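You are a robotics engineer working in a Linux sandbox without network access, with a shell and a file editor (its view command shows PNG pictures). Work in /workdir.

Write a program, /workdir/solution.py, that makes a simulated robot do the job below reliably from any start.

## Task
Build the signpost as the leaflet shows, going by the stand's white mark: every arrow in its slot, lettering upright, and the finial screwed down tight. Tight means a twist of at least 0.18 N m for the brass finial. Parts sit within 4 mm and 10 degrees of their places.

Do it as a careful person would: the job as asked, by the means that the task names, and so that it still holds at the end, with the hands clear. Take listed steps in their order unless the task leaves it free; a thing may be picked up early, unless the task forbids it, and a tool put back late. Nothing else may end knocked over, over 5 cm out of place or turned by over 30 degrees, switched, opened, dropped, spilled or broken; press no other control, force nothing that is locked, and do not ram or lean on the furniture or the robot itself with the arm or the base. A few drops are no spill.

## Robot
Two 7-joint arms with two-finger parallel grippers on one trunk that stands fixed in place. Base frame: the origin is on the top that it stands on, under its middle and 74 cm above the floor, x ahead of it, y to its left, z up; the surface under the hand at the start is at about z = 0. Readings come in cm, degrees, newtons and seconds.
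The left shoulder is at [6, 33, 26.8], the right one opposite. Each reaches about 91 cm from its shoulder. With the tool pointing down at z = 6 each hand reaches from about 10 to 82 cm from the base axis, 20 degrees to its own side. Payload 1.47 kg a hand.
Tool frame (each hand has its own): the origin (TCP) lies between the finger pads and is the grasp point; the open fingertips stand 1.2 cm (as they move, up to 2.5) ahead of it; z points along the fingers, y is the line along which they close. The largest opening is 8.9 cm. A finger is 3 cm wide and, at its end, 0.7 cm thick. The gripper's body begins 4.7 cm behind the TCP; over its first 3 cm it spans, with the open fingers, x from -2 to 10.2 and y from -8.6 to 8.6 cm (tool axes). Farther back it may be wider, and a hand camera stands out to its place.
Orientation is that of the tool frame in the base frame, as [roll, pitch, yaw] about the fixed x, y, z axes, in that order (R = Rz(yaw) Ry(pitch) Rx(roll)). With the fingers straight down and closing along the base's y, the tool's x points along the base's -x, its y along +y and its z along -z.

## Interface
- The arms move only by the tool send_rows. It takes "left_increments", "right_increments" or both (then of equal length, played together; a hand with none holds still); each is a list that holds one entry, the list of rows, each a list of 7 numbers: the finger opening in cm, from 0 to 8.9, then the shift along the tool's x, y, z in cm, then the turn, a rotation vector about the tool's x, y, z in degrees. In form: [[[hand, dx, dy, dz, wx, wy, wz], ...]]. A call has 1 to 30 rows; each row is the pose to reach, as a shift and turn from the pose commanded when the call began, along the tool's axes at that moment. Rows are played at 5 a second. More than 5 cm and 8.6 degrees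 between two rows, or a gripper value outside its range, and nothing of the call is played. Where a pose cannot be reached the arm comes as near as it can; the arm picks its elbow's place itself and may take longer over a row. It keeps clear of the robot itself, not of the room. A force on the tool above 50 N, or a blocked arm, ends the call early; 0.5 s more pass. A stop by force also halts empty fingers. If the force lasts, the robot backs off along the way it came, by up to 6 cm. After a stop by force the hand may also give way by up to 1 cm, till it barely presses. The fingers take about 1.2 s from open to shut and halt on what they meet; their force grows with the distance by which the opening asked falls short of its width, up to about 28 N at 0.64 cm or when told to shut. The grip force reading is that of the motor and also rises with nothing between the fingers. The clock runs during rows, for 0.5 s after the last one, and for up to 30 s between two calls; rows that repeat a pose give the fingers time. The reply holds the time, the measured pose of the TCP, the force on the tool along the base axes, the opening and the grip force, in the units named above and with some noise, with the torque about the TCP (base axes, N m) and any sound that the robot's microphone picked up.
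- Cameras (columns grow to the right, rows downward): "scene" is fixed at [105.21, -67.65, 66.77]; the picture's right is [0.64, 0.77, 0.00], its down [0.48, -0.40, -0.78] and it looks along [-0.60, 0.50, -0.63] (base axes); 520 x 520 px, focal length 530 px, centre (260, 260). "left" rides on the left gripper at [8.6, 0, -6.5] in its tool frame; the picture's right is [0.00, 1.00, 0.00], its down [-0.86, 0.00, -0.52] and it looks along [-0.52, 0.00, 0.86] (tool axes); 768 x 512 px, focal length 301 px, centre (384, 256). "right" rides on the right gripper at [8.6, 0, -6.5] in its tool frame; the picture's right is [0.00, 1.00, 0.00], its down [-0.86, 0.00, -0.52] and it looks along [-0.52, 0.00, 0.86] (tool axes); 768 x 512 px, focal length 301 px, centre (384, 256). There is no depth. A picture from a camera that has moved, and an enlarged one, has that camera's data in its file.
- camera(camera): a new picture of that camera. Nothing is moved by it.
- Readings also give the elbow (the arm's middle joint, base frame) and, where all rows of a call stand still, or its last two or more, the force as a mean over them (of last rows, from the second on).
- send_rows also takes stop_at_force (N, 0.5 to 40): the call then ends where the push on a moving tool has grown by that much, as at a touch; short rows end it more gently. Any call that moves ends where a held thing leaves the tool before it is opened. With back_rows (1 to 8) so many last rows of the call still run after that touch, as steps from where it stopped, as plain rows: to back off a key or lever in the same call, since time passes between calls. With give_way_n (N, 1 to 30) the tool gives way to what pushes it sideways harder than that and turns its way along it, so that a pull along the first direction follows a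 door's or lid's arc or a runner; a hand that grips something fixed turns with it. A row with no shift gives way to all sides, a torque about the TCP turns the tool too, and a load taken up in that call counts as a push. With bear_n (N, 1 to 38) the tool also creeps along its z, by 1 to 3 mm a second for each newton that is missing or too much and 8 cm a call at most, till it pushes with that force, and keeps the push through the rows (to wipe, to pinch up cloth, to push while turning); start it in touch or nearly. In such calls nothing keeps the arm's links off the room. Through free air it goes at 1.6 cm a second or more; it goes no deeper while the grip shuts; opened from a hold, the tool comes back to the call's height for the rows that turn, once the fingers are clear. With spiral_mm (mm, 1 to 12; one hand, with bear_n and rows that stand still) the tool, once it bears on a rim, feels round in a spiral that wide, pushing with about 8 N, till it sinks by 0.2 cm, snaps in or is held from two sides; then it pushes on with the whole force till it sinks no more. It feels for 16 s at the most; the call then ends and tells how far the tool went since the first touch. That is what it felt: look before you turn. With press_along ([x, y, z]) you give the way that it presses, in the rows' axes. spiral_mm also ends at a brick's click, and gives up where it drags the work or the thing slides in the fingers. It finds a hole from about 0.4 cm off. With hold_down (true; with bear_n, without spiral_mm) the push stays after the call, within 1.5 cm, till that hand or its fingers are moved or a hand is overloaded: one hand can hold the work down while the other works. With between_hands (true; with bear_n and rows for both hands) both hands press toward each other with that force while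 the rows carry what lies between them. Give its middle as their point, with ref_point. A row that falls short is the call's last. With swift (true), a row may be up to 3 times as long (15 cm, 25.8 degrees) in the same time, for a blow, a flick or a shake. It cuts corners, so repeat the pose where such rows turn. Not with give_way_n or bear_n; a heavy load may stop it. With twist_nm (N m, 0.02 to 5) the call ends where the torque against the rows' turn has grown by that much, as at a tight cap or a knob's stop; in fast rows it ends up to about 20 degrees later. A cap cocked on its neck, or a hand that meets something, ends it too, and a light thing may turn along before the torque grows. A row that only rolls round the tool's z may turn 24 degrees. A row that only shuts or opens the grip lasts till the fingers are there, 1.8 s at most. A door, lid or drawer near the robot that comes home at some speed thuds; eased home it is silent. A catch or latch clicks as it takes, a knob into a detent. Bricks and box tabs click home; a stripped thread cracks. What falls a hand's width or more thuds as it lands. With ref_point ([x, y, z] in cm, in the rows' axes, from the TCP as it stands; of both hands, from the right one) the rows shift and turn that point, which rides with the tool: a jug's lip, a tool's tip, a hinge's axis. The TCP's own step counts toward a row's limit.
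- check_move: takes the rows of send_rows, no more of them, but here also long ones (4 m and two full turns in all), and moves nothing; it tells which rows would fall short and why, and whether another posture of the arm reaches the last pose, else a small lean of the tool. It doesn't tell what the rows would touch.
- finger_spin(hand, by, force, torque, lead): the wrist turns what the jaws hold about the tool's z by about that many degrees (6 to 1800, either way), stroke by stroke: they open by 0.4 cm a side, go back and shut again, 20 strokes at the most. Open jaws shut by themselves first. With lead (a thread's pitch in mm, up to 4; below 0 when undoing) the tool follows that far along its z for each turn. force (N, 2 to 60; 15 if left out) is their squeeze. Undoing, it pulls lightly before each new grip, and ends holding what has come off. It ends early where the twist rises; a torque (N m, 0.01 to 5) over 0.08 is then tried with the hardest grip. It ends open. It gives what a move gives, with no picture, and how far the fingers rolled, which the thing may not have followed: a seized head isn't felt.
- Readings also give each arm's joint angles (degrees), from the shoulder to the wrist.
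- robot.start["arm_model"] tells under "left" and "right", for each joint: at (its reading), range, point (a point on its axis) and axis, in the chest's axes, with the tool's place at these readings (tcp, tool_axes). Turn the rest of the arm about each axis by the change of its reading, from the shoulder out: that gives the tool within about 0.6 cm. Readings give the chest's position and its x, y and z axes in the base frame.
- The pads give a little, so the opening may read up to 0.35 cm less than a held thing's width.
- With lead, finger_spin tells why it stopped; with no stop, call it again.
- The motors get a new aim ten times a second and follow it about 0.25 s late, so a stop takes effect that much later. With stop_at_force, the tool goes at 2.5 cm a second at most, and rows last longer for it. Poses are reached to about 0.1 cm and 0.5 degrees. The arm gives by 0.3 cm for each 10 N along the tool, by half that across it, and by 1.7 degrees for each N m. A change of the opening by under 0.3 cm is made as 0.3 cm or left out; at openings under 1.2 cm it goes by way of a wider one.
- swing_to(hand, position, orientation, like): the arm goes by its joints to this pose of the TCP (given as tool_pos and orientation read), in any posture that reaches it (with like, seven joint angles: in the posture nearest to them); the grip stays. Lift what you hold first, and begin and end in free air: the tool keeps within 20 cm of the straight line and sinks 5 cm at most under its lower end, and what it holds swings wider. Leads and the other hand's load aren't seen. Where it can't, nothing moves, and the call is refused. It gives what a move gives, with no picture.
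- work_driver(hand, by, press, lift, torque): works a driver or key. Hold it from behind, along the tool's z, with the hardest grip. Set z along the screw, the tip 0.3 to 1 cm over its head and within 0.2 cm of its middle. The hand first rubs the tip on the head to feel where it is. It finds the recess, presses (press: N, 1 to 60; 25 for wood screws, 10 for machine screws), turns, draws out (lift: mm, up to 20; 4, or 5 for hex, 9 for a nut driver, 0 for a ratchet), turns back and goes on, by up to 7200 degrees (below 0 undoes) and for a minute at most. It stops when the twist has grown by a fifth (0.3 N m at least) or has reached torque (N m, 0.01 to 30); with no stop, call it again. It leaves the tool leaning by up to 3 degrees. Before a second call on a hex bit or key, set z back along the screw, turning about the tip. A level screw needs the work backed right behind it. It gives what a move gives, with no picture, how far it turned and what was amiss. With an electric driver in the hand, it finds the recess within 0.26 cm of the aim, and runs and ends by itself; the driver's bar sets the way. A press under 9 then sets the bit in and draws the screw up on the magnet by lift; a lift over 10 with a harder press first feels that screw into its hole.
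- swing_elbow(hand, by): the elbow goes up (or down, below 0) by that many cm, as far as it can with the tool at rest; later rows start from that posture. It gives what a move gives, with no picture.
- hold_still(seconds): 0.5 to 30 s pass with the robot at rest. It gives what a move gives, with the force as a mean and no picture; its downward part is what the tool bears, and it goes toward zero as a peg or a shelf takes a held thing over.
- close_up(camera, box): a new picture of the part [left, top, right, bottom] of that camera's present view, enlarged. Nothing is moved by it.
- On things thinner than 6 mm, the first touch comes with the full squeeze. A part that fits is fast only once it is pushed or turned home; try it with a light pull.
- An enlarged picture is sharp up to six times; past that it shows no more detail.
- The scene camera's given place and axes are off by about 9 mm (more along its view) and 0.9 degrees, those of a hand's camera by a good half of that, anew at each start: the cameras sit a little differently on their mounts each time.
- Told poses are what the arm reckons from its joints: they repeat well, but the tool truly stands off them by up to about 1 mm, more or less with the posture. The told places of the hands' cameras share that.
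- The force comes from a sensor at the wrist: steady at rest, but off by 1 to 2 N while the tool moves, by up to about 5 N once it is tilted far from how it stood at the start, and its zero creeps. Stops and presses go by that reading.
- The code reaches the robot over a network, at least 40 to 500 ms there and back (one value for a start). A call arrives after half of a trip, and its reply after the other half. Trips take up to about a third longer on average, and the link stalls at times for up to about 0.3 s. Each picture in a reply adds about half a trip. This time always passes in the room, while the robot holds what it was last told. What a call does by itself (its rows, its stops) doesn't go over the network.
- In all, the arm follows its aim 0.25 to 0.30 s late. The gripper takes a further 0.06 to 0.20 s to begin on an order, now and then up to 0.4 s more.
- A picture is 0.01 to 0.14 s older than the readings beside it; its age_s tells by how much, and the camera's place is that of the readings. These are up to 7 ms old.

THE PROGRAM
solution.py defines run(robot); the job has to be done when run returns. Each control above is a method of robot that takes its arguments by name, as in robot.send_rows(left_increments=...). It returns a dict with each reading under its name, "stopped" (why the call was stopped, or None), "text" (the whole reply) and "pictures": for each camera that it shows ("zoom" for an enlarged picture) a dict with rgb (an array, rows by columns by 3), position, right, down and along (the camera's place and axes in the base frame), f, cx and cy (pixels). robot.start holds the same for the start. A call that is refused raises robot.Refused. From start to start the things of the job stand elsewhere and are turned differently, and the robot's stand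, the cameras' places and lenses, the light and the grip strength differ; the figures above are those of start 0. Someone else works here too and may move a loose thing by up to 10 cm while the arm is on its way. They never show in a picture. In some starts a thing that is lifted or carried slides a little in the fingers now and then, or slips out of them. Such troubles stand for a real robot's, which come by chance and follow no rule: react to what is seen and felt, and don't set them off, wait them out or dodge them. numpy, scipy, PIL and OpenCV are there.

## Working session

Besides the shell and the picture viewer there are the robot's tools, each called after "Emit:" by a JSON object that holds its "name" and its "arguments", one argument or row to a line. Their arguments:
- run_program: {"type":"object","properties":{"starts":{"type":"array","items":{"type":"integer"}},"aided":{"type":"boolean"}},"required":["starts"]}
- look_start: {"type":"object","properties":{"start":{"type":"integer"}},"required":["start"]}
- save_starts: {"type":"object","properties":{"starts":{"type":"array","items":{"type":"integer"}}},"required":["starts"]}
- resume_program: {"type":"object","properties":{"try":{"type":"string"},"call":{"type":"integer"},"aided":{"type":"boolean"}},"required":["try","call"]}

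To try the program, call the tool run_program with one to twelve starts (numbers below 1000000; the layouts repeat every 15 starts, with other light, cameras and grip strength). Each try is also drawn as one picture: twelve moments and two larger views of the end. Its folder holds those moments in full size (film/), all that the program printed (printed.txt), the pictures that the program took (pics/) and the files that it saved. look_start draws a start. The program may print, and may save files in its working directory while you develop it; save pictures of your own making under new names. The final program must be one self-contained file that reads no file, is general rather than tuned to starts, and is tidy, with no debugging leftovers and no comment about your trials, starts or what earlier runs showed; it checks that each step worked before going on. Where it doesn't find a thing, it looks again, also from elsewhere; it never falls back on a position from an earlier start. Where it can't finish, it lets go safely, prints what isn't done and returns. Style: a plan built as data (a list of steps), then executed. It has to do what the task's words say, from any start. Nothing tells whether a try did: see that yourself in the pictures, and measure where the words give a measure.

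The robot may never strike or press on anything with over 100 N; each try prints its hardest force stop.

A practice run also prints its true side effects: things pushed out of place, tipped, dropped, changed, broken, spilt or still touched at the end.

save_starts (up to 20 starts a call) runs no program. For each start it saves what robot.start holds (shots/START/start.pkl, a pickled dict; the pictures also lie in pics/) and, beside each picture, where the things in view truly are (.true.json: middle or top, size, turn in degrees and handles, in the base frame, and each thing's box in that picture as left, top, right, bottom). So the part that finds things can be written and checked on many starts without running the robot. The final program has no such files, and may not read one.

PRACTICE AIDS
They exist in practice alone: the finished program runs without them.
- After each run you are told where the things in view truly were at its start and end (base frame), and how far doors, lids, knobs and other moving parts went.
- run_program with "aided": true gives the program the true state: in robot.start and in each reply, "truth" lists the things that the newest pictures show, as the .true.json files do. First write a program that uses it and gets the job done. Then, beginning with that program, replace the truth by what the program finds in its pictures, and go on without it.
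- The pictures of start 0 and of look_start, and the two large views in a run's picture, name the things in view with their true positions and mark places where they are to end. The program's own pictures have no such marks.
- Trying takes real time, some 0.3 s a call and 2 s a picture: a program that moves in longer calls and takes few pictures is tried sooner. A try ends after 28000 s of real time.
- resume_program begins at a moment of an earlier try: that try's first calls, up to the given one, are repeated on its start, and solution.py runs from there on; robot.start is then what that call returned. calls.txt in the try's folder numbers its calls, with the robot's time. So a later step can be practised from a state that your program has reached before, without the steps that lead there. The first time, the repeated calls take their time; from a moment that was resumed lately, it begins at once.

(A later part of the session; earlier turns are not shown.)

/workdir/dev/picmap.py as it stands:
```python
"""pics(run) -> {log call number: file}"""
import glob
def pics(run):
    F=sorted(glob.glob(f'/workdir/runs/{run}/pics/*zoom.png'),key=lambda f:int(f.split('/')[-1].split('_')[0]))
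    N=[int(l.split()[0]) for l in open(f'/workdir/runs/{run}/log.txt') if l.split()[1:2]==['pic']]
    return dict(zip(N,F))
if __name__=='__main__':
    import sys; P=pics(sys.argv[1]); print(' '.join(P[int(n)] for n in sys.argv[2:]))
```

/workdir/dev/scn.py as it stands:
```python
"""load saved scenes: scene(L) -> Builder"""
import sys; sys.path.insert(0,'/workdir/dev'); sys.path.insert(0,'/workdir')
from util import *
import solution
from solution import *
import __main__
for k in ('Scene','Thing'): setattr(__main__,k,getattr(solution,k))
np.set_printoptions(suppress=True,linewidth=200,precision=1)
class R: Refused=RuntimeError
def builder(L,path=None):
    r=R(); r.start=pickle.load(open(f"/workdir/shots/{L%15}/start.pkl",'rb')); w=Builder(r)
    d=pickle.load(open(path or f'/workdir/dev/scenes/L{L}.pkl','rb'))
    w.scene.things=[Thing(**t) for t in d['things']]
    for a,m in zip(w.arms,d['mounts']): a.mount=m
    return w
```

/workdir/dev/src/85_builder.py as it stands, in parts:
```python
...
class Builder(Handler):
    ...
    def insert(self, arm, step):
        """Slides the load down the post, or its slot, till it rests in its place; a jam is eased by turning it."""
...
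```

Emit:
{"name": "run_program", "arguments": {
  "starts": [116,128,142,144,154,160]
}}

```text
start 116: the program ran to its end; ended at 2170 s after 863 calls; force stops 0; side effects: none; picture: runs/035_start116/film.png
truly, at the start (base frame, cm): signpost stand middle [44.6, -11.0, 11.6], turned 130.0 degrees; post collar middle [67.1, -26.7, 3.7], turned 56.0 degrees; slotted block middle [55.1, -27.3, 3.4], turned 139.0 degrees; slotted block middle [34.6, 6.4, 3.4], turned 130.0 degrees; slotted block middle [48.7, -33.7, 3.4], turned 132.0 degrees; arrow sign middle [67.2, -32.1, 3.0], turned 135.0 degrees; arrow sign middle [16.4, 4.6, 3.0], turned 135.0 degrees; arrow sign middle [59.9, -39.4, 3.0], turned 135.0 degrees; arrow sign middle [24.8, 20.3, 3.0], turned 130.0 degrees; arrow sign middle [78.9, -30.3, 0.6], turned -90.0 degrees; arrow sign middle [55.0, -41.4, 3.0], turned 134.0 degrees; arrow sign middle [17.1, 10.2, 3.0], turned -37.0 degrees; arrow sign middle [63.6, -35.8, 3.0], turned 135.0 degrees; post roof middle [21.9, -6.4, 2.4], turned 135.0 degrees; brass finial middle [9.5, 5.6, 3.0], turned 49.0 degrees; leaflet middle [35.6, -54.1, 13.3], turned 134.0 degrees
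truly, at the end (base frame, cm): signpost stand middle [44.5, -11.0, 11.6], turned 130.0 degrees; post collar middle [44.5, -11.0, 5.4], turned 39.0 degrees; slotted block middle [44.5, -11.0, 9.1], turned -141.0 degrees; slotted block middle [44.5, -11.0, 15.9], turned 131.0 degrees; slotted block middle [44.5, -11.0, 19.3], turned -50.0 degrees; slotted block middle [44.5, -11.0, 12.5], turned -51.0 degrees; arrow sign middle [40.5, -6.1, 9.2], turned 129.0 degrees; arrow sign middle [48.5, -15.9, 9.2], turned -51.0 degrees; arrow sign middle [49.4, -7.0, 9.2], turned 39.0 degrees; arrow sign middle [39.6, -15.0, 12.6], turned -141.0 degrees; arrow sign middle [48.5, -15.9, 12.6], turned -51.0 degrees; arrow sign middle [40.4, -6.2, 16.0], turned 131.0 degrees; arrow sign middle [49.3, -6.8, 16.0], turned 41.0 degrees; arrow sign middle [48.6, -15.8, 19.4], turned -50.0 degrees; arrow sign middle [40.4, -6.1, 19.4], turned 130.0 degrees; post roof middle [44.5, -11.0, 21.7], turned -154.0 degrees
red arrow at 9.3 cm: the finial is not where it was
orange arrow at 12.7 cm: the right arm can't get to [26. 19.  6.]
black arrow at 19.5 cm: the right arm was stopped: stopped in row 6 (right hand): the held thing left the tool; the commanded pose is now the measured one
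the finial bears a twist of 0.21 N m

start 128: the program ran to its end; ended at 1771 s after 675 calls; force stops 0; side effects: none; picture: runs/035_start128/film.png
truly, at the start (base frame, cm): signpost stand middle [43.2, -12.5, 11.6], turned 177.0 degrees; post collar middle [62.2, -21.2, 3.7], turned 135.0 degrees; slotted block middle [55.9, -27.6, 3.4], turned 139.0 degrees; slotted block middle [36.0, 9.6, 3.4], turned -83.0 degrees; slotted block middle [49.5, -33.9, 3.4], turned 132.0 degrees; slotted block middle [26.0, 0.6, 3.4], turned -15.0 degrees; arrow sign middle [23.8, 12.0, 3.0], turned 135.0 degrees; arrow sign middle [68.1, -32.3, 3.0], turned 135.0 degrees; arrow sign middle [16.4, 4.6, 3.0], turned 135.0 degrees; arrow sign middle [60.7, -39.6, 3.0], turned 135.0 degrees; arrow sign middle [27.5, 15.7, 3.0], turned 135.0 degrees; arrow sign middle [71.8, -28.6, 3.0], turned 135.0 degrees; arrow sign middle [58.3, -44.8, 3.0], turned 111.0 degrees; arrow sign middle [20.1, 8.3, 3.0], turned 135.0 degrees; arrow sign middle [64.4, -35.9, 3.0], turned 135.0 degrees; post roof middle [19.1, -11.1, 2.0], turned -151.0 degrees
truly, at the end (base frame, cm): signpost stand middle [43.3, -12.5, 11.6], turned 177.0 degrees; post collar middle [43.4, -12.5, 5.4], turned -4.0 degrees; slotted block middle [43.4, -12.5, 9.1], turned 177.0 degrees; slotted block middle [43.3, -12.5, 19.3], turned -93.0 degrees; slotted block middle [43.4, -12.5, 15.9], turned -93.0 degrees; slotted block middle [43.3, -12.5, 12.5], turned 87.0 degrees; arrow sign middle [37.0, -12.1, 9.2], turned 177.0 degrees; arrow sign middle [49.7, -12.8, 9.2], turned -3.0 degrees; arrow sign middle [43.7, -6.1, 9.2], turned 87.0 degrees; arrow sign middle [42.9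, -18.8, 12.6], turned -93.0 degrees; arrow sign middle [49.7, -12.9, 12.6], turned -3.0 degrees; arrow sign middle [37.0, -12.1, 16.0], turned 177.0 degrees; arrow sign middle [43.7, -6.1, 16.0], turned 87.0 degrees; arrow sign middle [49.6, -12.9, 19.4], turned -3.0 degrees; arrow sign middle [37.0, -12.2, 19.4], turned 177.0 degrees; post roof middle [43.3, -12.4, 21.7], turned 72.0 degrees
the finial bears a twist of 0.28 N m

start 142: the program ran to its end; ended at 1582 s after 682 calls; force stops 0; side effects: none; picture: runs/035_start142/film.png
truly, at the start (base frame, cm): signpost stand middle [42.9, -13.8, 11.6], turned -87.0 degrees; post collar middle [62.4, -21.0, 3.7], turned 134.0 degrees; slotted block middle [55.9, -27.2, 3.4], turned 138.0 degrees; slotted block middle [38.7, 7.9, 3.4], turned 49.0 degrees; slotted block middle [49.4, -33.4, 3.4], turned 131.0 degrees; slotted block middle [27.5, -1.2, 3.4], turned 48.0 degrees; arrow sign middle [20.4, 15.1, 3.0], turned -58.0 degrees; arrow sign middle [68.0, -32.2, 3.0], turned 134.0 degrees; arrow sign middle [11.8, 6.4, 3.0], turned 46.0 degrees; arrow sign middle [60.5, -39.4, 3.0], turned 134.0 degrees; arrow sign middle [71.8, -28.6, 3.0], turned 134.0 degrees; arrow sign middle [54.2, -48.8, 0.6], turned -50.0 degrees; arrow sign middle [20.1, 8.3, 3.0], turned 135.0 degrees; arrow sign middle [64.2, -35.8, 3.0], turned 134.0 degrees; post roof middle [16.3, -14.9, 0.7], turned -10.0 degrees; brass finial middle [15.2, -3.1, 3.0], turned 132.0 degrees
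truly, at the end (base frame, cm): signpost stand middle [42.9, -13.8, 11.6], turned -87.0 degrees; post collar middle [42.9, -13.8, 5.4], turned 2.0 degrees; slotted block middle [42.9, -13.8, 9.1], turned -180.0 degrees; slotted block middle [42.8, -13.8, 19.3], turned 2.0 degrees; slotted block middle [42.8, -13.8, 15.9], turned -88.0 degrees; slotted block middle [42.8, -13.8, 12.5], turned 3.0 degrees; arrow sign middle [42.9, -20.1, 9.2], turned -90.0 degrees; arrow sign middle [42.8, -7.4, 9.2], turned 90.0 degrees; arrow sign middle [36.5, -13.8, 9.2], turned -180.0 degrees; arrow sign middle [49.2, -13.4, 12.6], turned 3.0 degrees; arrow sign middle [42.5, -7.5, 12.6], turned 93.0 degrees; arrow sign middle [43.1, -20.1, 16.0], turned -88.0 degrees; arrow sign middle [36.5, -14.0, 16.0], turned -178.0 degrees; arrow sign middle [42.6, -7.5, 19.4], turned 92.0 degrees; arrow sign middle [43.0, -20.1, 19.4], turned -88.0 degrees; post roof middle [42.8, -13.7, 21.7], turned 22.0 degrees
the finial bears a twist of 0.38 N m

start 144: the program ran to its end; ended at 1475 s after 673 calls; force stops 0; side effects: none; picture: runs/035_start144/film.png
truly, at the start (base frame, cm): signpost stand middle [44.2, -10.0, 11.6], turned -139.0 degrees; post collar middle [63.5, -25.1, 3.7], turned -96.0 degrees; slotted block middle [55.9, -27.6, 3.4], turned 139.0 degrees; slotted block middle [37.0, 7.4, 3.4], turned 37.0 degrees; slotted block middle [51.2, -34.3, 3.4], turned 130.0 degrees; slotted block middle [29.3, 2.9, 3.4], turned 117.0 degrees; arrow sign middle [19.9, 15.8, 3.0], turned 120.0 degrees; arrow sign middle [68.1, -32.3, 3.0], turned 135.0 degrees; arrow sign middle [16.4, 4.6, 3.0], turned 135.0 degrees; arrow sign middle [60.7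, -39.6, 3.0], turned 135.0 degrees; arrow sign middle [24.8, 19.2, 3.0], turned -55.0 degrees; arrow sign middle [75.4, -35.7, 2.5], turned -35.0 degrees; arrow sign middle [57.1, -43.3, 3.0], turned 135.0 degrees; arrow sign middle [64.4, -35.9, 3.0], turned 135.0 degrees; post roof middle [22.5, -8.2, 2.4], turned -12.0 degrees; brass finial middle [11.5, 4.0, 3.0], turned -111.0 degrees
truly, at the end (base frame, cm): signpost stand middle [44.2, -10.0, 11.6], turned -139.0 degrees; post collar middle [44.2, -10.0, 5.4], turned 132.0 degrees; slotted block middle [44.1, -10.0, 15.9], turned 41.0 degrees; slotted block middle [44.2, -10.0, 9.1], turned -138.0 degrees; slotted block middle [44.1, -10.0, 19.3], turned -48.0 degrees; slotted block middle [44.2, -10.0, 12.5], turned -50.0 degrees; arrow sign middle [39.5, -14.2, 9.2], turned -138.0 degrees; arrow sign middle [48.9, -5.7, 9.2], turned 42.0 degrees; arrow sign middle [40.0, -5.3, 9.2], turned 132.0 degrees; arrow sign middle [48.2, -14.8, 12.6], turned -50.0 degrees; arrow sign middle [48.9, -5.8, 12.6], turned 40.0 degrees; arrow sign middle [39.3, -14.1, 16.0], turned -139.0 degrees; arrow sign middle [39.9, -5.2, 16.0], turned 131.0 degrees; arrow sign middle [48.8, -5.7, 19.4], turned 42.0 degrees; arrow sign middle [39.4, -14.2, 19.4], turned -138.0 degrees; post roof middle [44.1, -10.0, 21.7], turned 103.0 degrees
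the finial bears a twist of 0.33 N m

start 154: the program ran to its end; ended at 1501 s after 655 calls; force stops 0; side effects: none; picture: runs/035_start154/film.png
truly, at the start (base frame, cm): signpost stand middle [43.2, -15.5, 11.6], turned -164.0 degrees; post collar middle [62.2, -21.2, 3.7], turned 135.0 degrees; slotted block middle [55.9, -27.6, 3.4], turned 139.0 degrees; slotted block middle [36.1, 5.7, 3.4], turned 14.0 degrees; slotted block middle [49.5, -33.9, 3.4], turned 132.0 degrees; slotted block middle [30.4, -3.0, 3.4], turned 113.0 degrees; arrow sign middle [23.7, 12.6, 3.0], turned 140.0 degrees; arrow sign middle [68.1, -32.3, 3.0], turned 135.0 degrees; arrow sign middle [18.1, 0.3, 3.0], turned -31.0 degrees; arrow sign middle [60.7, -39.6, 3.0], turned 135.0 degrees; arrow sign middle [25.7, 19.1, 3.0], turned 85.0 degrees; arrow sign middle [74.8, -28.2, 3.0], turned -35.0 degrees; arrow sign middle [56.9, -46.0, 3.0], turned 28.0 degrees; arrow sign middle [20.4, 8.6, 3.0], turned 140.0 degrees; arrow sign middle [64.4, -35.9, 3.0], turned 135.0 degrees; post roof middle [24.1, -8.3, 2.4], turned 63.0 degrees
truly, at the end (base frame, cm): signpost stand middle [43.3, -15.6, 11.6], turned -165.0 degrees; post collar middle [43.3, -15.5, 5.4], turned 15.0 degrees; slotted block middle [43.4, -15.6, 9.1], turned -165.0 degrees; slotted block middle [43.3, -15.6, 19.3], turned -164.0 degrees; slotted block middle [43.3, -15.5, 15.9], turned -165.0 degrees; slotted block middle [43.3, -15.6, 12.5], turned 105.0 degrees; arrow sign middle [37.3, -17.3, 9.2], turned -165.0 degrees; arrow sign middle [49.5, -13.9, 9.2], turned 15.0 degrees; arrow sign middle [41.7, -9.4, 9.2], turned 105.0 degrees; arrow sign middle [45.0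, -21.7, 12.6], turned -75.0 degrees; arrow sign middle [49.4, -13.9, 12.6], turned 15.0 degrees; arrow sign middle [37.2, -17.2, 16.0], turned -165.0 degrees; arrow sign middle [41.7, -9.4, 16.0], turned 105.0 degrees; arrow sign middle [49.4, -13.9, 19.4], turned 16.0 degrees; arrow sign middle [37.2, -17.3, 19.4], turned -164.0 degrees; post roof middle [43.3, -15.5, 21.7], turned -71.0 degrees
the finial bears a twist of 0.32 N m

start 160: the program ran to its end; ended at 3443 s after 1462 calls; force stops 0; side effects: post purple on the floor; picture: runs/035_start160/film.png
truly, at the start (base frame, cm): signpost stand middle [43.2, -11.4, 11.6], turned 91.0 degrees; post collar middle [62.2, -21.2, 3.7], turned 135.0 degrees; slotted block middle [55.9, -27.6, 3.4], turned 139.0 degrees; slotted block middle [38.6, 7.1, 3.4], turned 126.0 degrees; slotted block middle [49.5, -33.9, 3.4], turned 132.0 degrees; slotted block middle [30.3, -0.1, 3.4], turned 135.0 degrees; arrow sign middle [24.3, 11.4, 3.0], turned 135.0 degrees; arrow sign middle [68.1, -32.3, 3.0], turned 135.0 degrees; arrow sign middle [13.5, 8.4, 3.0], turned -38.0 degrees; arrow sign middle [60.7, -39.6, 3.0], turned 135.0 degrees; arrow sign middle [78.2, -28.8, 2.6], turned -89.0 degrees; arrow sign middle [57.0, -43.3, 3.0], turned 135.0 degrees; arrow sign middle [20.1, 8.1, 3.0], turned -31.0 degrees; arrow sign middle [64.4, -36.0, 3.0], turned 135.0 degrees; post roof middle [18.0, -11.9, 1.6], turned -79.0 degrees; brass finial middle [13.3, 0.0, 3.4], turned 135.0 degrees
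truly, at the end (base frame, cm): signpost stand middle [43.2, -11.4, 11.6], turned 91.0 degrees; post collar middle [43.2, -11.3, 5.4], turned 91.0 degrees; slotted block middle [43.2, -11.4, 15.9], turned 91.0 degrees; slotted block middle [43.2, -11.4, 12.5], turned 92.0 degrees; slotted block middle [49.5, -33.9, 3.4], turned 132.0 degrees; slotted block middle [43.2, -11.3, 9.1], turned 91.0 degrees; arrow sign middle [43.1, -5.0, 9.2], turned 91.0 degrees; arrow sign middle [43.2, -17.7, 9.2], turned -89.0 degrees; arrow sign middle [49.5, -11.2, 9.2], turned 1.0 degrees; arrow sign middle [36.9, -11.6, 12.6], turned -178.0 degrees; arrow sign middle [43.4, -17.7, 12.6], turned -88.0 degrees; arrow sign middle [75.3, -62.8, -73.4], turned -162.0 degrees; arrow sign middle [49.5, -11.3, 16.0], turned 1.0 degrees; arrow sign middle [20.1, 8.1, 3.0], turned -31.0 degrees; arrow sign middle [64.4, -36.0, 3.0], turned 135.0 degrees; post roof middle [18.0, -11.9, 1.6], turned -79.0 degrees
red arrow at 9.3 cm: the purple arrow is not where it was
purple arrow at 16.1 cm: the fingers missed the purple arrow
purple arrow at 16.1 cm: the fingers missed the purple arrow
purple arrow at 16.1 cm: the purple arrow is getting no nearer to its place
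purple arrow at 16.1 cm: the purple arrow is getting no nearer to its place
purple arrow at 16.1 cm: no purple arrow is to be seen
purple arrow at 16.1 cm: no purple arrow is to be seen
purple arrow at 16.1 cm: no purple arrow is to be seen
purple arrow at 16.1 cm: no purple arrow is to be seen
NOT DONE purple arrow at 16.1 cm
```

```bash
cd /workdir; grep -v '^[0-9 ]' runs/035_start160/log.txt | grep -n -E "purple|TROUBLE|SURVEY|saved" | cut -c1-190 | head -70
```

```text
3:#### saved v147 after call 147
4:SURVEY lacks {'arrow': 1} mirages [('arrow', array([20.03,  8.14,  3.  ])), ('arrow', array([-16.2 ,  26.41,   2.3 ])), ('arrow', array([-4.35, 22.13,  1.31]))]
19:#### saved s1 after call 182
36:#### saved s2 after call 217
56:#### saved s3 after call 257
72:#### saved s4 after call 292
75:LOW purple arrow [ 78.27 -28.76   2.42] 0.38 161
76:TROUBLE red arrow at 9.3 cm the purple arrow is not where it was
77:#### saved v320 after call 320
78:SURVEY lacks {} mirages []
95:#### saved s5 after call 352
111:#### saved s6 after call 387
127:#### saved s7 after call 422
146:#### saved s8 after call 459
161:#### saved s9 after call 491
177:#### saved s10 after call 526
178:==== purple arrow at 16.1 cm [ 80.59 -28.93   0.59] 18.649185971101232 ('right', False, True)
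180:sight purple arrow 0.82 314 [-0.03  0.01 -0.01  0.03 -0.28  0.1 ]
182:TROUBLE purple arrow at 16.1 cm the fingers missed the purple arrow
183:#### saved v559 after call 559
184:SURVEY lacks {} mirages []
185:==== purple arrow at 16.1 cm [ 81.33 -28.84   0.59] 19.240454561101025 ('right', False, True)
186:sight purple arrow 0.77 320 [ 0.01  0.01 -0.03  0.04 -0.07 -0.08]
188:TROUBLE purple arrow at 16.1 cm the fingers missed the purple arrow
189:#### saved v592 after call 592
190:SURVEY lacks {} mirages []
191:==== purple arrow at 16.1 cm [ 82.28 -28.77   0.59] 107.89500231900624 ('right', True, True)
192:sight purple arrow 0.83 344 [ 0.01  0.01 -0.04 -0.04  0.18 -0.07]
193:#### saved v625 after call 625
194:SURVEY lacks {} mirages []
195:==== purple arrow at 16.1 cm [ 82.37 -31.15   0.61] 108.6049350231664 ('right', True, True)
196:sight purple arrow 0.78 308 [-0.    0.01  0.03  0.04 -0.06 -0.05]
197:#### saved v658 after call 658
198:SURVEY lacks {} mirages []
199:==== purple arrow at 16.1 cm [ 82.61 -33.65   0.59] 111.11444576839449 ('right', True, True)
200:sight purple arrow 0.81 335 [-0.05  0.01 -0.09 -0.05  0.06  0.04]
201:#### saved v691 after call 691
202:SURVEY lacks {} mirages []
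203:==== purple arrow at 16.1 cm [ 82.69 -36.02   0.6 ] 111.78192027457516 ('right', True, True)
204:sight purple arrow 0.81 335 [-0.03  0.02 -0.03 -0.05 -0.01  0.01]
205:#### saved v724 after call 724
206:SURVEY lacks {} mirages []
207:==== purple arrow at 16.1 cm [ 82.82 -38.54   0.6 ] 111.89744530549432 ('right', True, True)
208:sight purple arrow 0.77 308 [ 0.03  0.01  0.01  0.04 -0.    0.05]
209:#### saved v757 after call 757
210:SURVEY lacks {} mirages []
211:==== purple arrow at 16.1 cm [ 82.99 -40.98   0.59] 113.32656258136767 ('right', True, True)
212:sight purple arrow 0.81 335 [-0.03  0.01  0.01 -0.06  0.01  0.02]
213:#### saved v790 after call 790
214:SURVEY lacks {} mirages []
215:==== purple arrow at 16.1 cm [ 83.22 -43.45   0.6 ] 112.98438217692811 ('right', True, True)
216:sight purple arrow 0.85 155 [-0.01  0.03  0.01 -0.01 -0.35  0.2 ]
217:#### saved v823 after call 823
218:SURVEY lacks {} mirages []
219:TROUBLE purple arrow at 16.1 cm the purple arrow is getting no nearer to its place
220:#### saved v840 after call 840
221:SURVEY lacks {} mirages []
222:==== purple arrow at 16.1 cm [ 83.08 -40.93   0.59] 114.18377914593718 ('right', True, True)
223:sight purple arrow 0.69 253 [ 0.03  0.01 -0.02  0.03  0.06  0.02]
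224:#### saved v873 after call 873
225:SURVEY lacks {} mirages []
226:==== purple arrow at 16.1 cm [ 83.23 -43.42   0.6 ] 113.92898457430168 ('right', True, True)
227:sight purple arrow 0.72 311 [-0.02  0.03 -0.01 -0.04 -0.06  0.09]
228:#### saved v906 after call 906
229:SURVEY lacks {} mirages []
230:==== purple arrow at 16.1 cm [ 83.29 -42.03   0.6 ] 115.32897733821127 ('right', True, True)
231:sight purple arrow 0.77 259 [-0.02  0.01  0.01 -0.1   0.05 -0.05]
232:#### saved v939 after call 939
233:SURVEY lacks {} mirages []
234:==== purple arrow at 16.1 cm [ 83.43 -44.46   0.59] 118.45109364393824 ('right', True, True)
```

View /workdir/runs/035_start160/film.png

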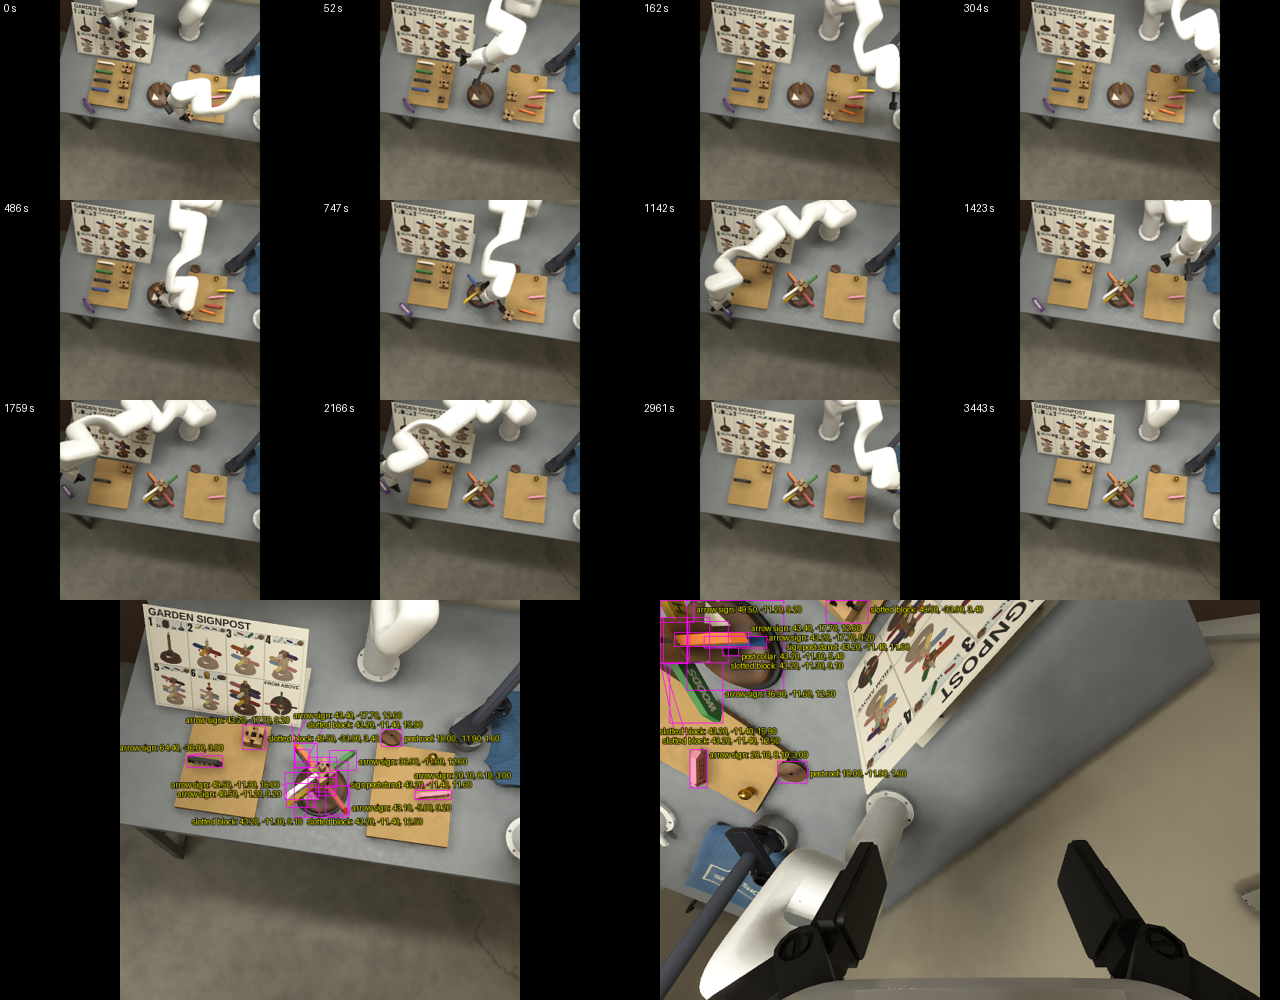

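```bash
cd /workdir && awk '/==== purple arrow/{f++} f==1' runs/035_start160/log.txt | head -22 | cut -c1-270; grep -E "^==== purple" runs/035_start160/log.txt | tail -9 | cut -c1-100; python3 - <<'E'
import sys; sys.path.insert(0,'dev')
import picmap
P=picmap.pics('035_start160'); print([(n,P[n].split('/')[-1]) for n in P if 526<n<575])
E
```

```text
==== purple arrow at 16.1 cm [ 80.59 -28.93   0.59] 18.649185971101232 ('right', False, True)
527 send_rows right {'rows': 3, 'last': [8.9, 0.0, -0.0, 0.0, -0.0, 0.0, -0.0]} -> [49.67, -11.18, 31.67] [179.8, -22.6, -179.5] F [0.3, -0.8, -0.2] T [0.1, 0.05, -0.05] o 8.87 0.1 
528 swing_to right {'position': [71.5, -27.5, 32.0], 'orientation': [-173.0, -0.1, -81.9], 'like': [4.7, 34.5, 0.0, 55.8, 0.3, 82.7, 86.5]} -> [71.52, -27.46, 32.01] [-173.0, 0.2, -81.8] F [0.2, -0.9, -0.3] T [0.13, 0.03, 0.01] o 8.87 0.0 
529 pic right None None
stand 0.93 100 [-0.02  0.01 -0.01  0.    0.   -0.08]
530 send_rows right {'rows': 3, 'last': [3.5, 0.0, 0.0, -0.0, 0.0, 0.0, 0.0]} -> [71.52, -27.43, 31.98] [-173.0, 0.2, -81.8] F [0.3, -0.8, -0.4] T [0.11, 0.03, 0.01] o 3.48 0.0 
531 check right ok
532 send_rows right {'stop_at_force': 7, 'rows': 7, 'last': [3.5, 0.44, -5.49, 20.86, 0.0, 0.0, 0.0]} -> [79.49, -26.79, 11.95] [-173.0, 0.2, -81.8] F [0.2, -0.9, -0.6] T [0.14, 0.02, 0.02] o 3.48 0.1 
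533 pic right None None
sight purple arrow 0.82 314 [-0.03  0.01 -0.01  0.03 -0.28  0.1 ]
534 send_rows right {'stop_at_force': 7, 'rows': 2, 'last': [3.5, -0.02, 0.63, 4.96, 0.03, -0.14, -0.26]} -> [79.43, -26.78, 6.91] [-173.1, 0.2, -81.8] F [0.4, -0.8, -0.2] T [0.12, 0.05, 0.02] o 3.48 0.0 
535 send_rows right {'stop_at_force': 7, 'rows': 1, 'last': [3.5, -0.0, 0.0, 3.5, -0.0, -0.0, 0.0]} -> [79.89, -26.68, 3.43] [-173.1, 0.2, -81.8] F [0.1, -0.8, -0.4] T [0.11, 0.02, 0.0] o 3.48 0.1 
536 send_rows right {'rows': 3, 'last': [0.0, -0.0, -0.0, 0.0, -0.0, -0.0, 0.0]} -> [79.89, -26.64, 3.62] [-173.0, 0.2, -81.7] F [-0.6, -0.2, 2.5] T [0.13, 0.05, 0.0] o 0.0 22.8 
grip 0.0 2.6 22.8
537 send_rows right {'rows': 3, 'last': [3.5, -0.0, -0.0, 0.0, -0.0, -0.0, 0.0]} -> [79.92, -26.71, 3.45] [-173.0, 0.2, -81.7] F [0.3, -1.2, -0.2] T [0.18, 0.02, 0.01] o 3.48 0.1 
TROUBLE purple arrow at 16.1 cm the fingers missed the purple arrow
538 send_rows right {'stop_at_force': 7, 'rows': 10, 'last': [3.5, -0.5, 4.84, -29.33, -0.03, 0.14, 0.26]} -> [71.53, -27.44, 32.04] [-173.0, 0.1, -81.8] F [0.2, -0.8, -0.1] T [0.12, 0.02, 0.01] o 3.48 0.0 
539 send_rows right {'rows': 3, 'last': [8.9, 0.0, 0.0, 0.0, -0.0, -0.0, 0.0]} -> [71.54, -27.43, 31.99] [-173.0, 0.2, -81.8] F [0.3, -1.1, -0.4] T [0.15, 0.03, 0.02] o 8.87 0.0 
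540 swing_to right {'position': [20.7, 13.6, 41.2], 'orientation': [173.3, -2.4, 45.3], 'like': [75.8, 5.8, 0.4, 79.7, -7.1, 95.9, 30.4]} -> [20.65, 13.58, 41.16] [173.2, -2.4, 45.2] F [0.3, -1.0, -0.2] T [0.16, 0.03, 0.01] o 8.87 0.0 
541 pic right None None
542 swing_to right {'position': [40.5, -5.3, 43.2], 'orientation': [175.1, -2.1, 45.2], 'like': [41.2, -5.9, 0.2, 90.5, -4.7, 93.1, -4.0]} -> [40.54, -5.38, 43.19] [175.1, -2.0, 45.2] F [0.2, -0.6, 0.0] T [0.08, 0.01, 0.01] o 8.87 0.1 
543 pic right None None
==== purple arrow at 16.1 cm [ 83.22 -43.45   0.6 ] 112.98438217692811 ('right', True, True)
==== purple arrow at 16.1 cm [ 83.08 -40.93   0.59] 114.18377914593718 ('right', True, True)
==== purple arrow at 16.1 cm [ 83.23 -43.42   0.6 ] 113.92898457430168 ('right', True, True)
==== purple arrow at 16.1 cm [ 83.29 -42.03   0.6 ] 115.32897733821127 ('right', True, True)
==== purple arrow at 16.1 cm [ 83.43 -44.46   0.59] 118.45109364393824 ('right', True, True)
==== purple arrow at 16.1 cm [ 83.59 -46.89   0.6 ] 120.10378737763376 ('right', True, True)
==== purple arrow at 16.1 cm [ 83.51 -49.25   0.59] 118.46362263623033 ('right', True, True)
==== purple arrow at 16.1 cm [ 83.53 -51.65   0.59] 123.31953176689821 ('right', True, True)
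==== purple arrow at 16.1 cm [ 83.57 -54.07   0.59] 128.175169549298 ('right', True, True)
[(529, '580_zoom.png'), (533, '585_zoom.png'), (541, '593_zoom.png'), (543, '595_zoom.png'), (545, '597_zoom.png'), (547, '599_zoom.png'), (549, '601_zoom.png'), (552, '604_zoom.png'), (555, '607_zoom.png'), (557, '609_zoom.png'), (559, '611_zoom.png'), (562, '615_zoom.png'), (566, '619_zoom.png'), (574, '627_zoom.png')]
```

```bash
cd /workdir; cat dev/t_cover.py; grep -n -A8 "^def downward\|^def lowest\|^def resting\|^def corners\|^def skin" dev/src/*.py | cut -d- -f3- | cut -c1-150 | head -70
```

```text
"""random landings: t_cover.py first count"""
import sys; sys.path.insert(0,'/workdir/dev')
from scn import *
def case(seed):
    rng=np.random.default_rng(seed); L=seed%15; w=builder(L); sc=w.scene; plan=make_plan(); k=rng.integers(len(plan))
    for step in plan[:k+1]:
        things=[t for t in sc.loose(step.kind) if t.colour==step.colour]
        if not things: return None
        th=min(things,key=lambda t:norm(t.at-sc.stand.at)); seat=sc.stand.pose@step.seat
        if step is not plan[k]: th.pose,th.seat=seat,step.seat
    p0=th.at.copy(); sc.things.remove(th)
    front=min(apply(b.pose,b.shape.hull).dot(BEHIND).min() for b in sc.all('board'))
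    for _ in range(200):
        p=p0+rng.uniform(0,.8)*(sc.stand.at-p0)+rng.normal(0,8,3); lying=LYING[th.kind][rng.integers(len(LYING[th.kind]))][0]
        if th.kind=='arrow': lying=turn(x=rng.choice([90,-90,90,-90,0,180]))
        for z in (0,BOARD_TOP):
            pose=shift(*p[:2])@turn(z=rng.uniform(0,360))@resting(th.kind,lying,z); pts=apply(pose,skin(th.shape.bulk,.5))+.15*UP
            under=distances(pts*[1,1,0]+UP,[b for t in sc.all('board') for b in moved(t.pose,t.shape.bulk)])
            if distances(pts,sc.bulk()).min()>0 and (z==0 or (under<0).mean()>.7) and p@BEHIND>front-4 and min(norm((p-a.pivots[0])[:2]) for a in w.arms)>12:
                if seed>=2000:
                    d=level(rng.uniform(0,360)); n=next((n for n in range(1,100) if distances(pts+.1*n*d,sc.bulk()).min()<0.03),None)
                    if n is None or z: continue
                    pose=shift(*.1*(n-1)*d)@pose
                    if pose[:3,3]@BEHIND<front-4: continue
                th.pose=pose; sc.things.append(th); return w,th,step,seat,L
def solve(w,th,seat):
    line=''
    for n in range(5):
        t0=time.time(); p=w.planner(th); leg=p.next_leg(seat)
        if leg is None: return line+f' NO WAY {time.time()-t0:.0f}s'
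        line+=f' | {leg.arm.name[0]}{" PUSH" if leg.pushed else ""} c{p.cost:.0f} {time.time()-t0:.0f}s'
        if leg.stage is None: return line
        th.pose=leg.stage
    return line+' ENDLESS'
if __name__=='__main__':
    seeds=range(int(sys.argv[1]),int(sys.argv[1])+int(sys.argv[2])) if sys.argv[1]!='-' else map(int,sys.argv[2:])
    for seed in seeds:
        c=case(seed)
        if c:
            w,th,step,seat,L=c; print(seed,f'L{L}',step,th.at,f'slant {slant(th.pose):.0f} stand {norm((th.at-w.scene.stand.at)[:2]):.0f}',end=' '); print(solve(w,th,seat),flush=True)
    import resource; print(resource.getrusage(0).ru_maxrss//1000,'MB')
dev/src/10_geometry.py:68:def downward(yaw, lean=0.0):
    """The tool pointing down, its camera toward yaw, its body leaning to the camera's side."""
    return turn(z=yaw) @ turn(y=lean) @ turn(x=180)


def away(mask):
    """How many cells each cell of a map lies from the nearest one of the mask."""
    return cv2.distanceTransform(np.uint8(~mask), cv2.DIST_L2, 5)


dev/src/10_geometry.py:88:def corners(boxes):
    signs = np.array(list(itertools.product((-1, 1), repeat=3)))
    return np.concatenate([apply(middle, signs * half) for middle, half in boxes])


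dev/src/10_geometry.py:93:def skin(boxes, spacing):
    """Points spread over the faces of boxes."""
    points = []
    for middle, half in boxes:
        axes = [np.linspace(-1, 1, int(2 * h / spacing) + 2) for h in half]
        grid = np.stack(np.meshgrid(*axes), -1).reshape(-1, 3)
        points.append(apply(middle, grid[np.abs(grid).max(1) == 1] * half))
    return np.concatenate(points)


dev/src/45_search.py:17:def lowest(kind, pose):
    """The height of a thing's lowest point."""
    return apply(pose, SHAPES[kind].hull)[:, 2].min()


dev/src/45_search.py:22:def resting(kind, attitude, height=0.0):
    """The pose in which a thing with that attitude stands at that height."""
    return shift(z=height - lowest(kind, attitude)) @ attitude


def rests(kind, attitude, period, step, tipped):
    """Yields how a thing may rest: its pose, the turns to try, and how far outside a board it may then be."""
    yaws = np.arange(0, period or 1, step)
    yield resting(kind, attitude), yaws, (0.5, np.inf)
```

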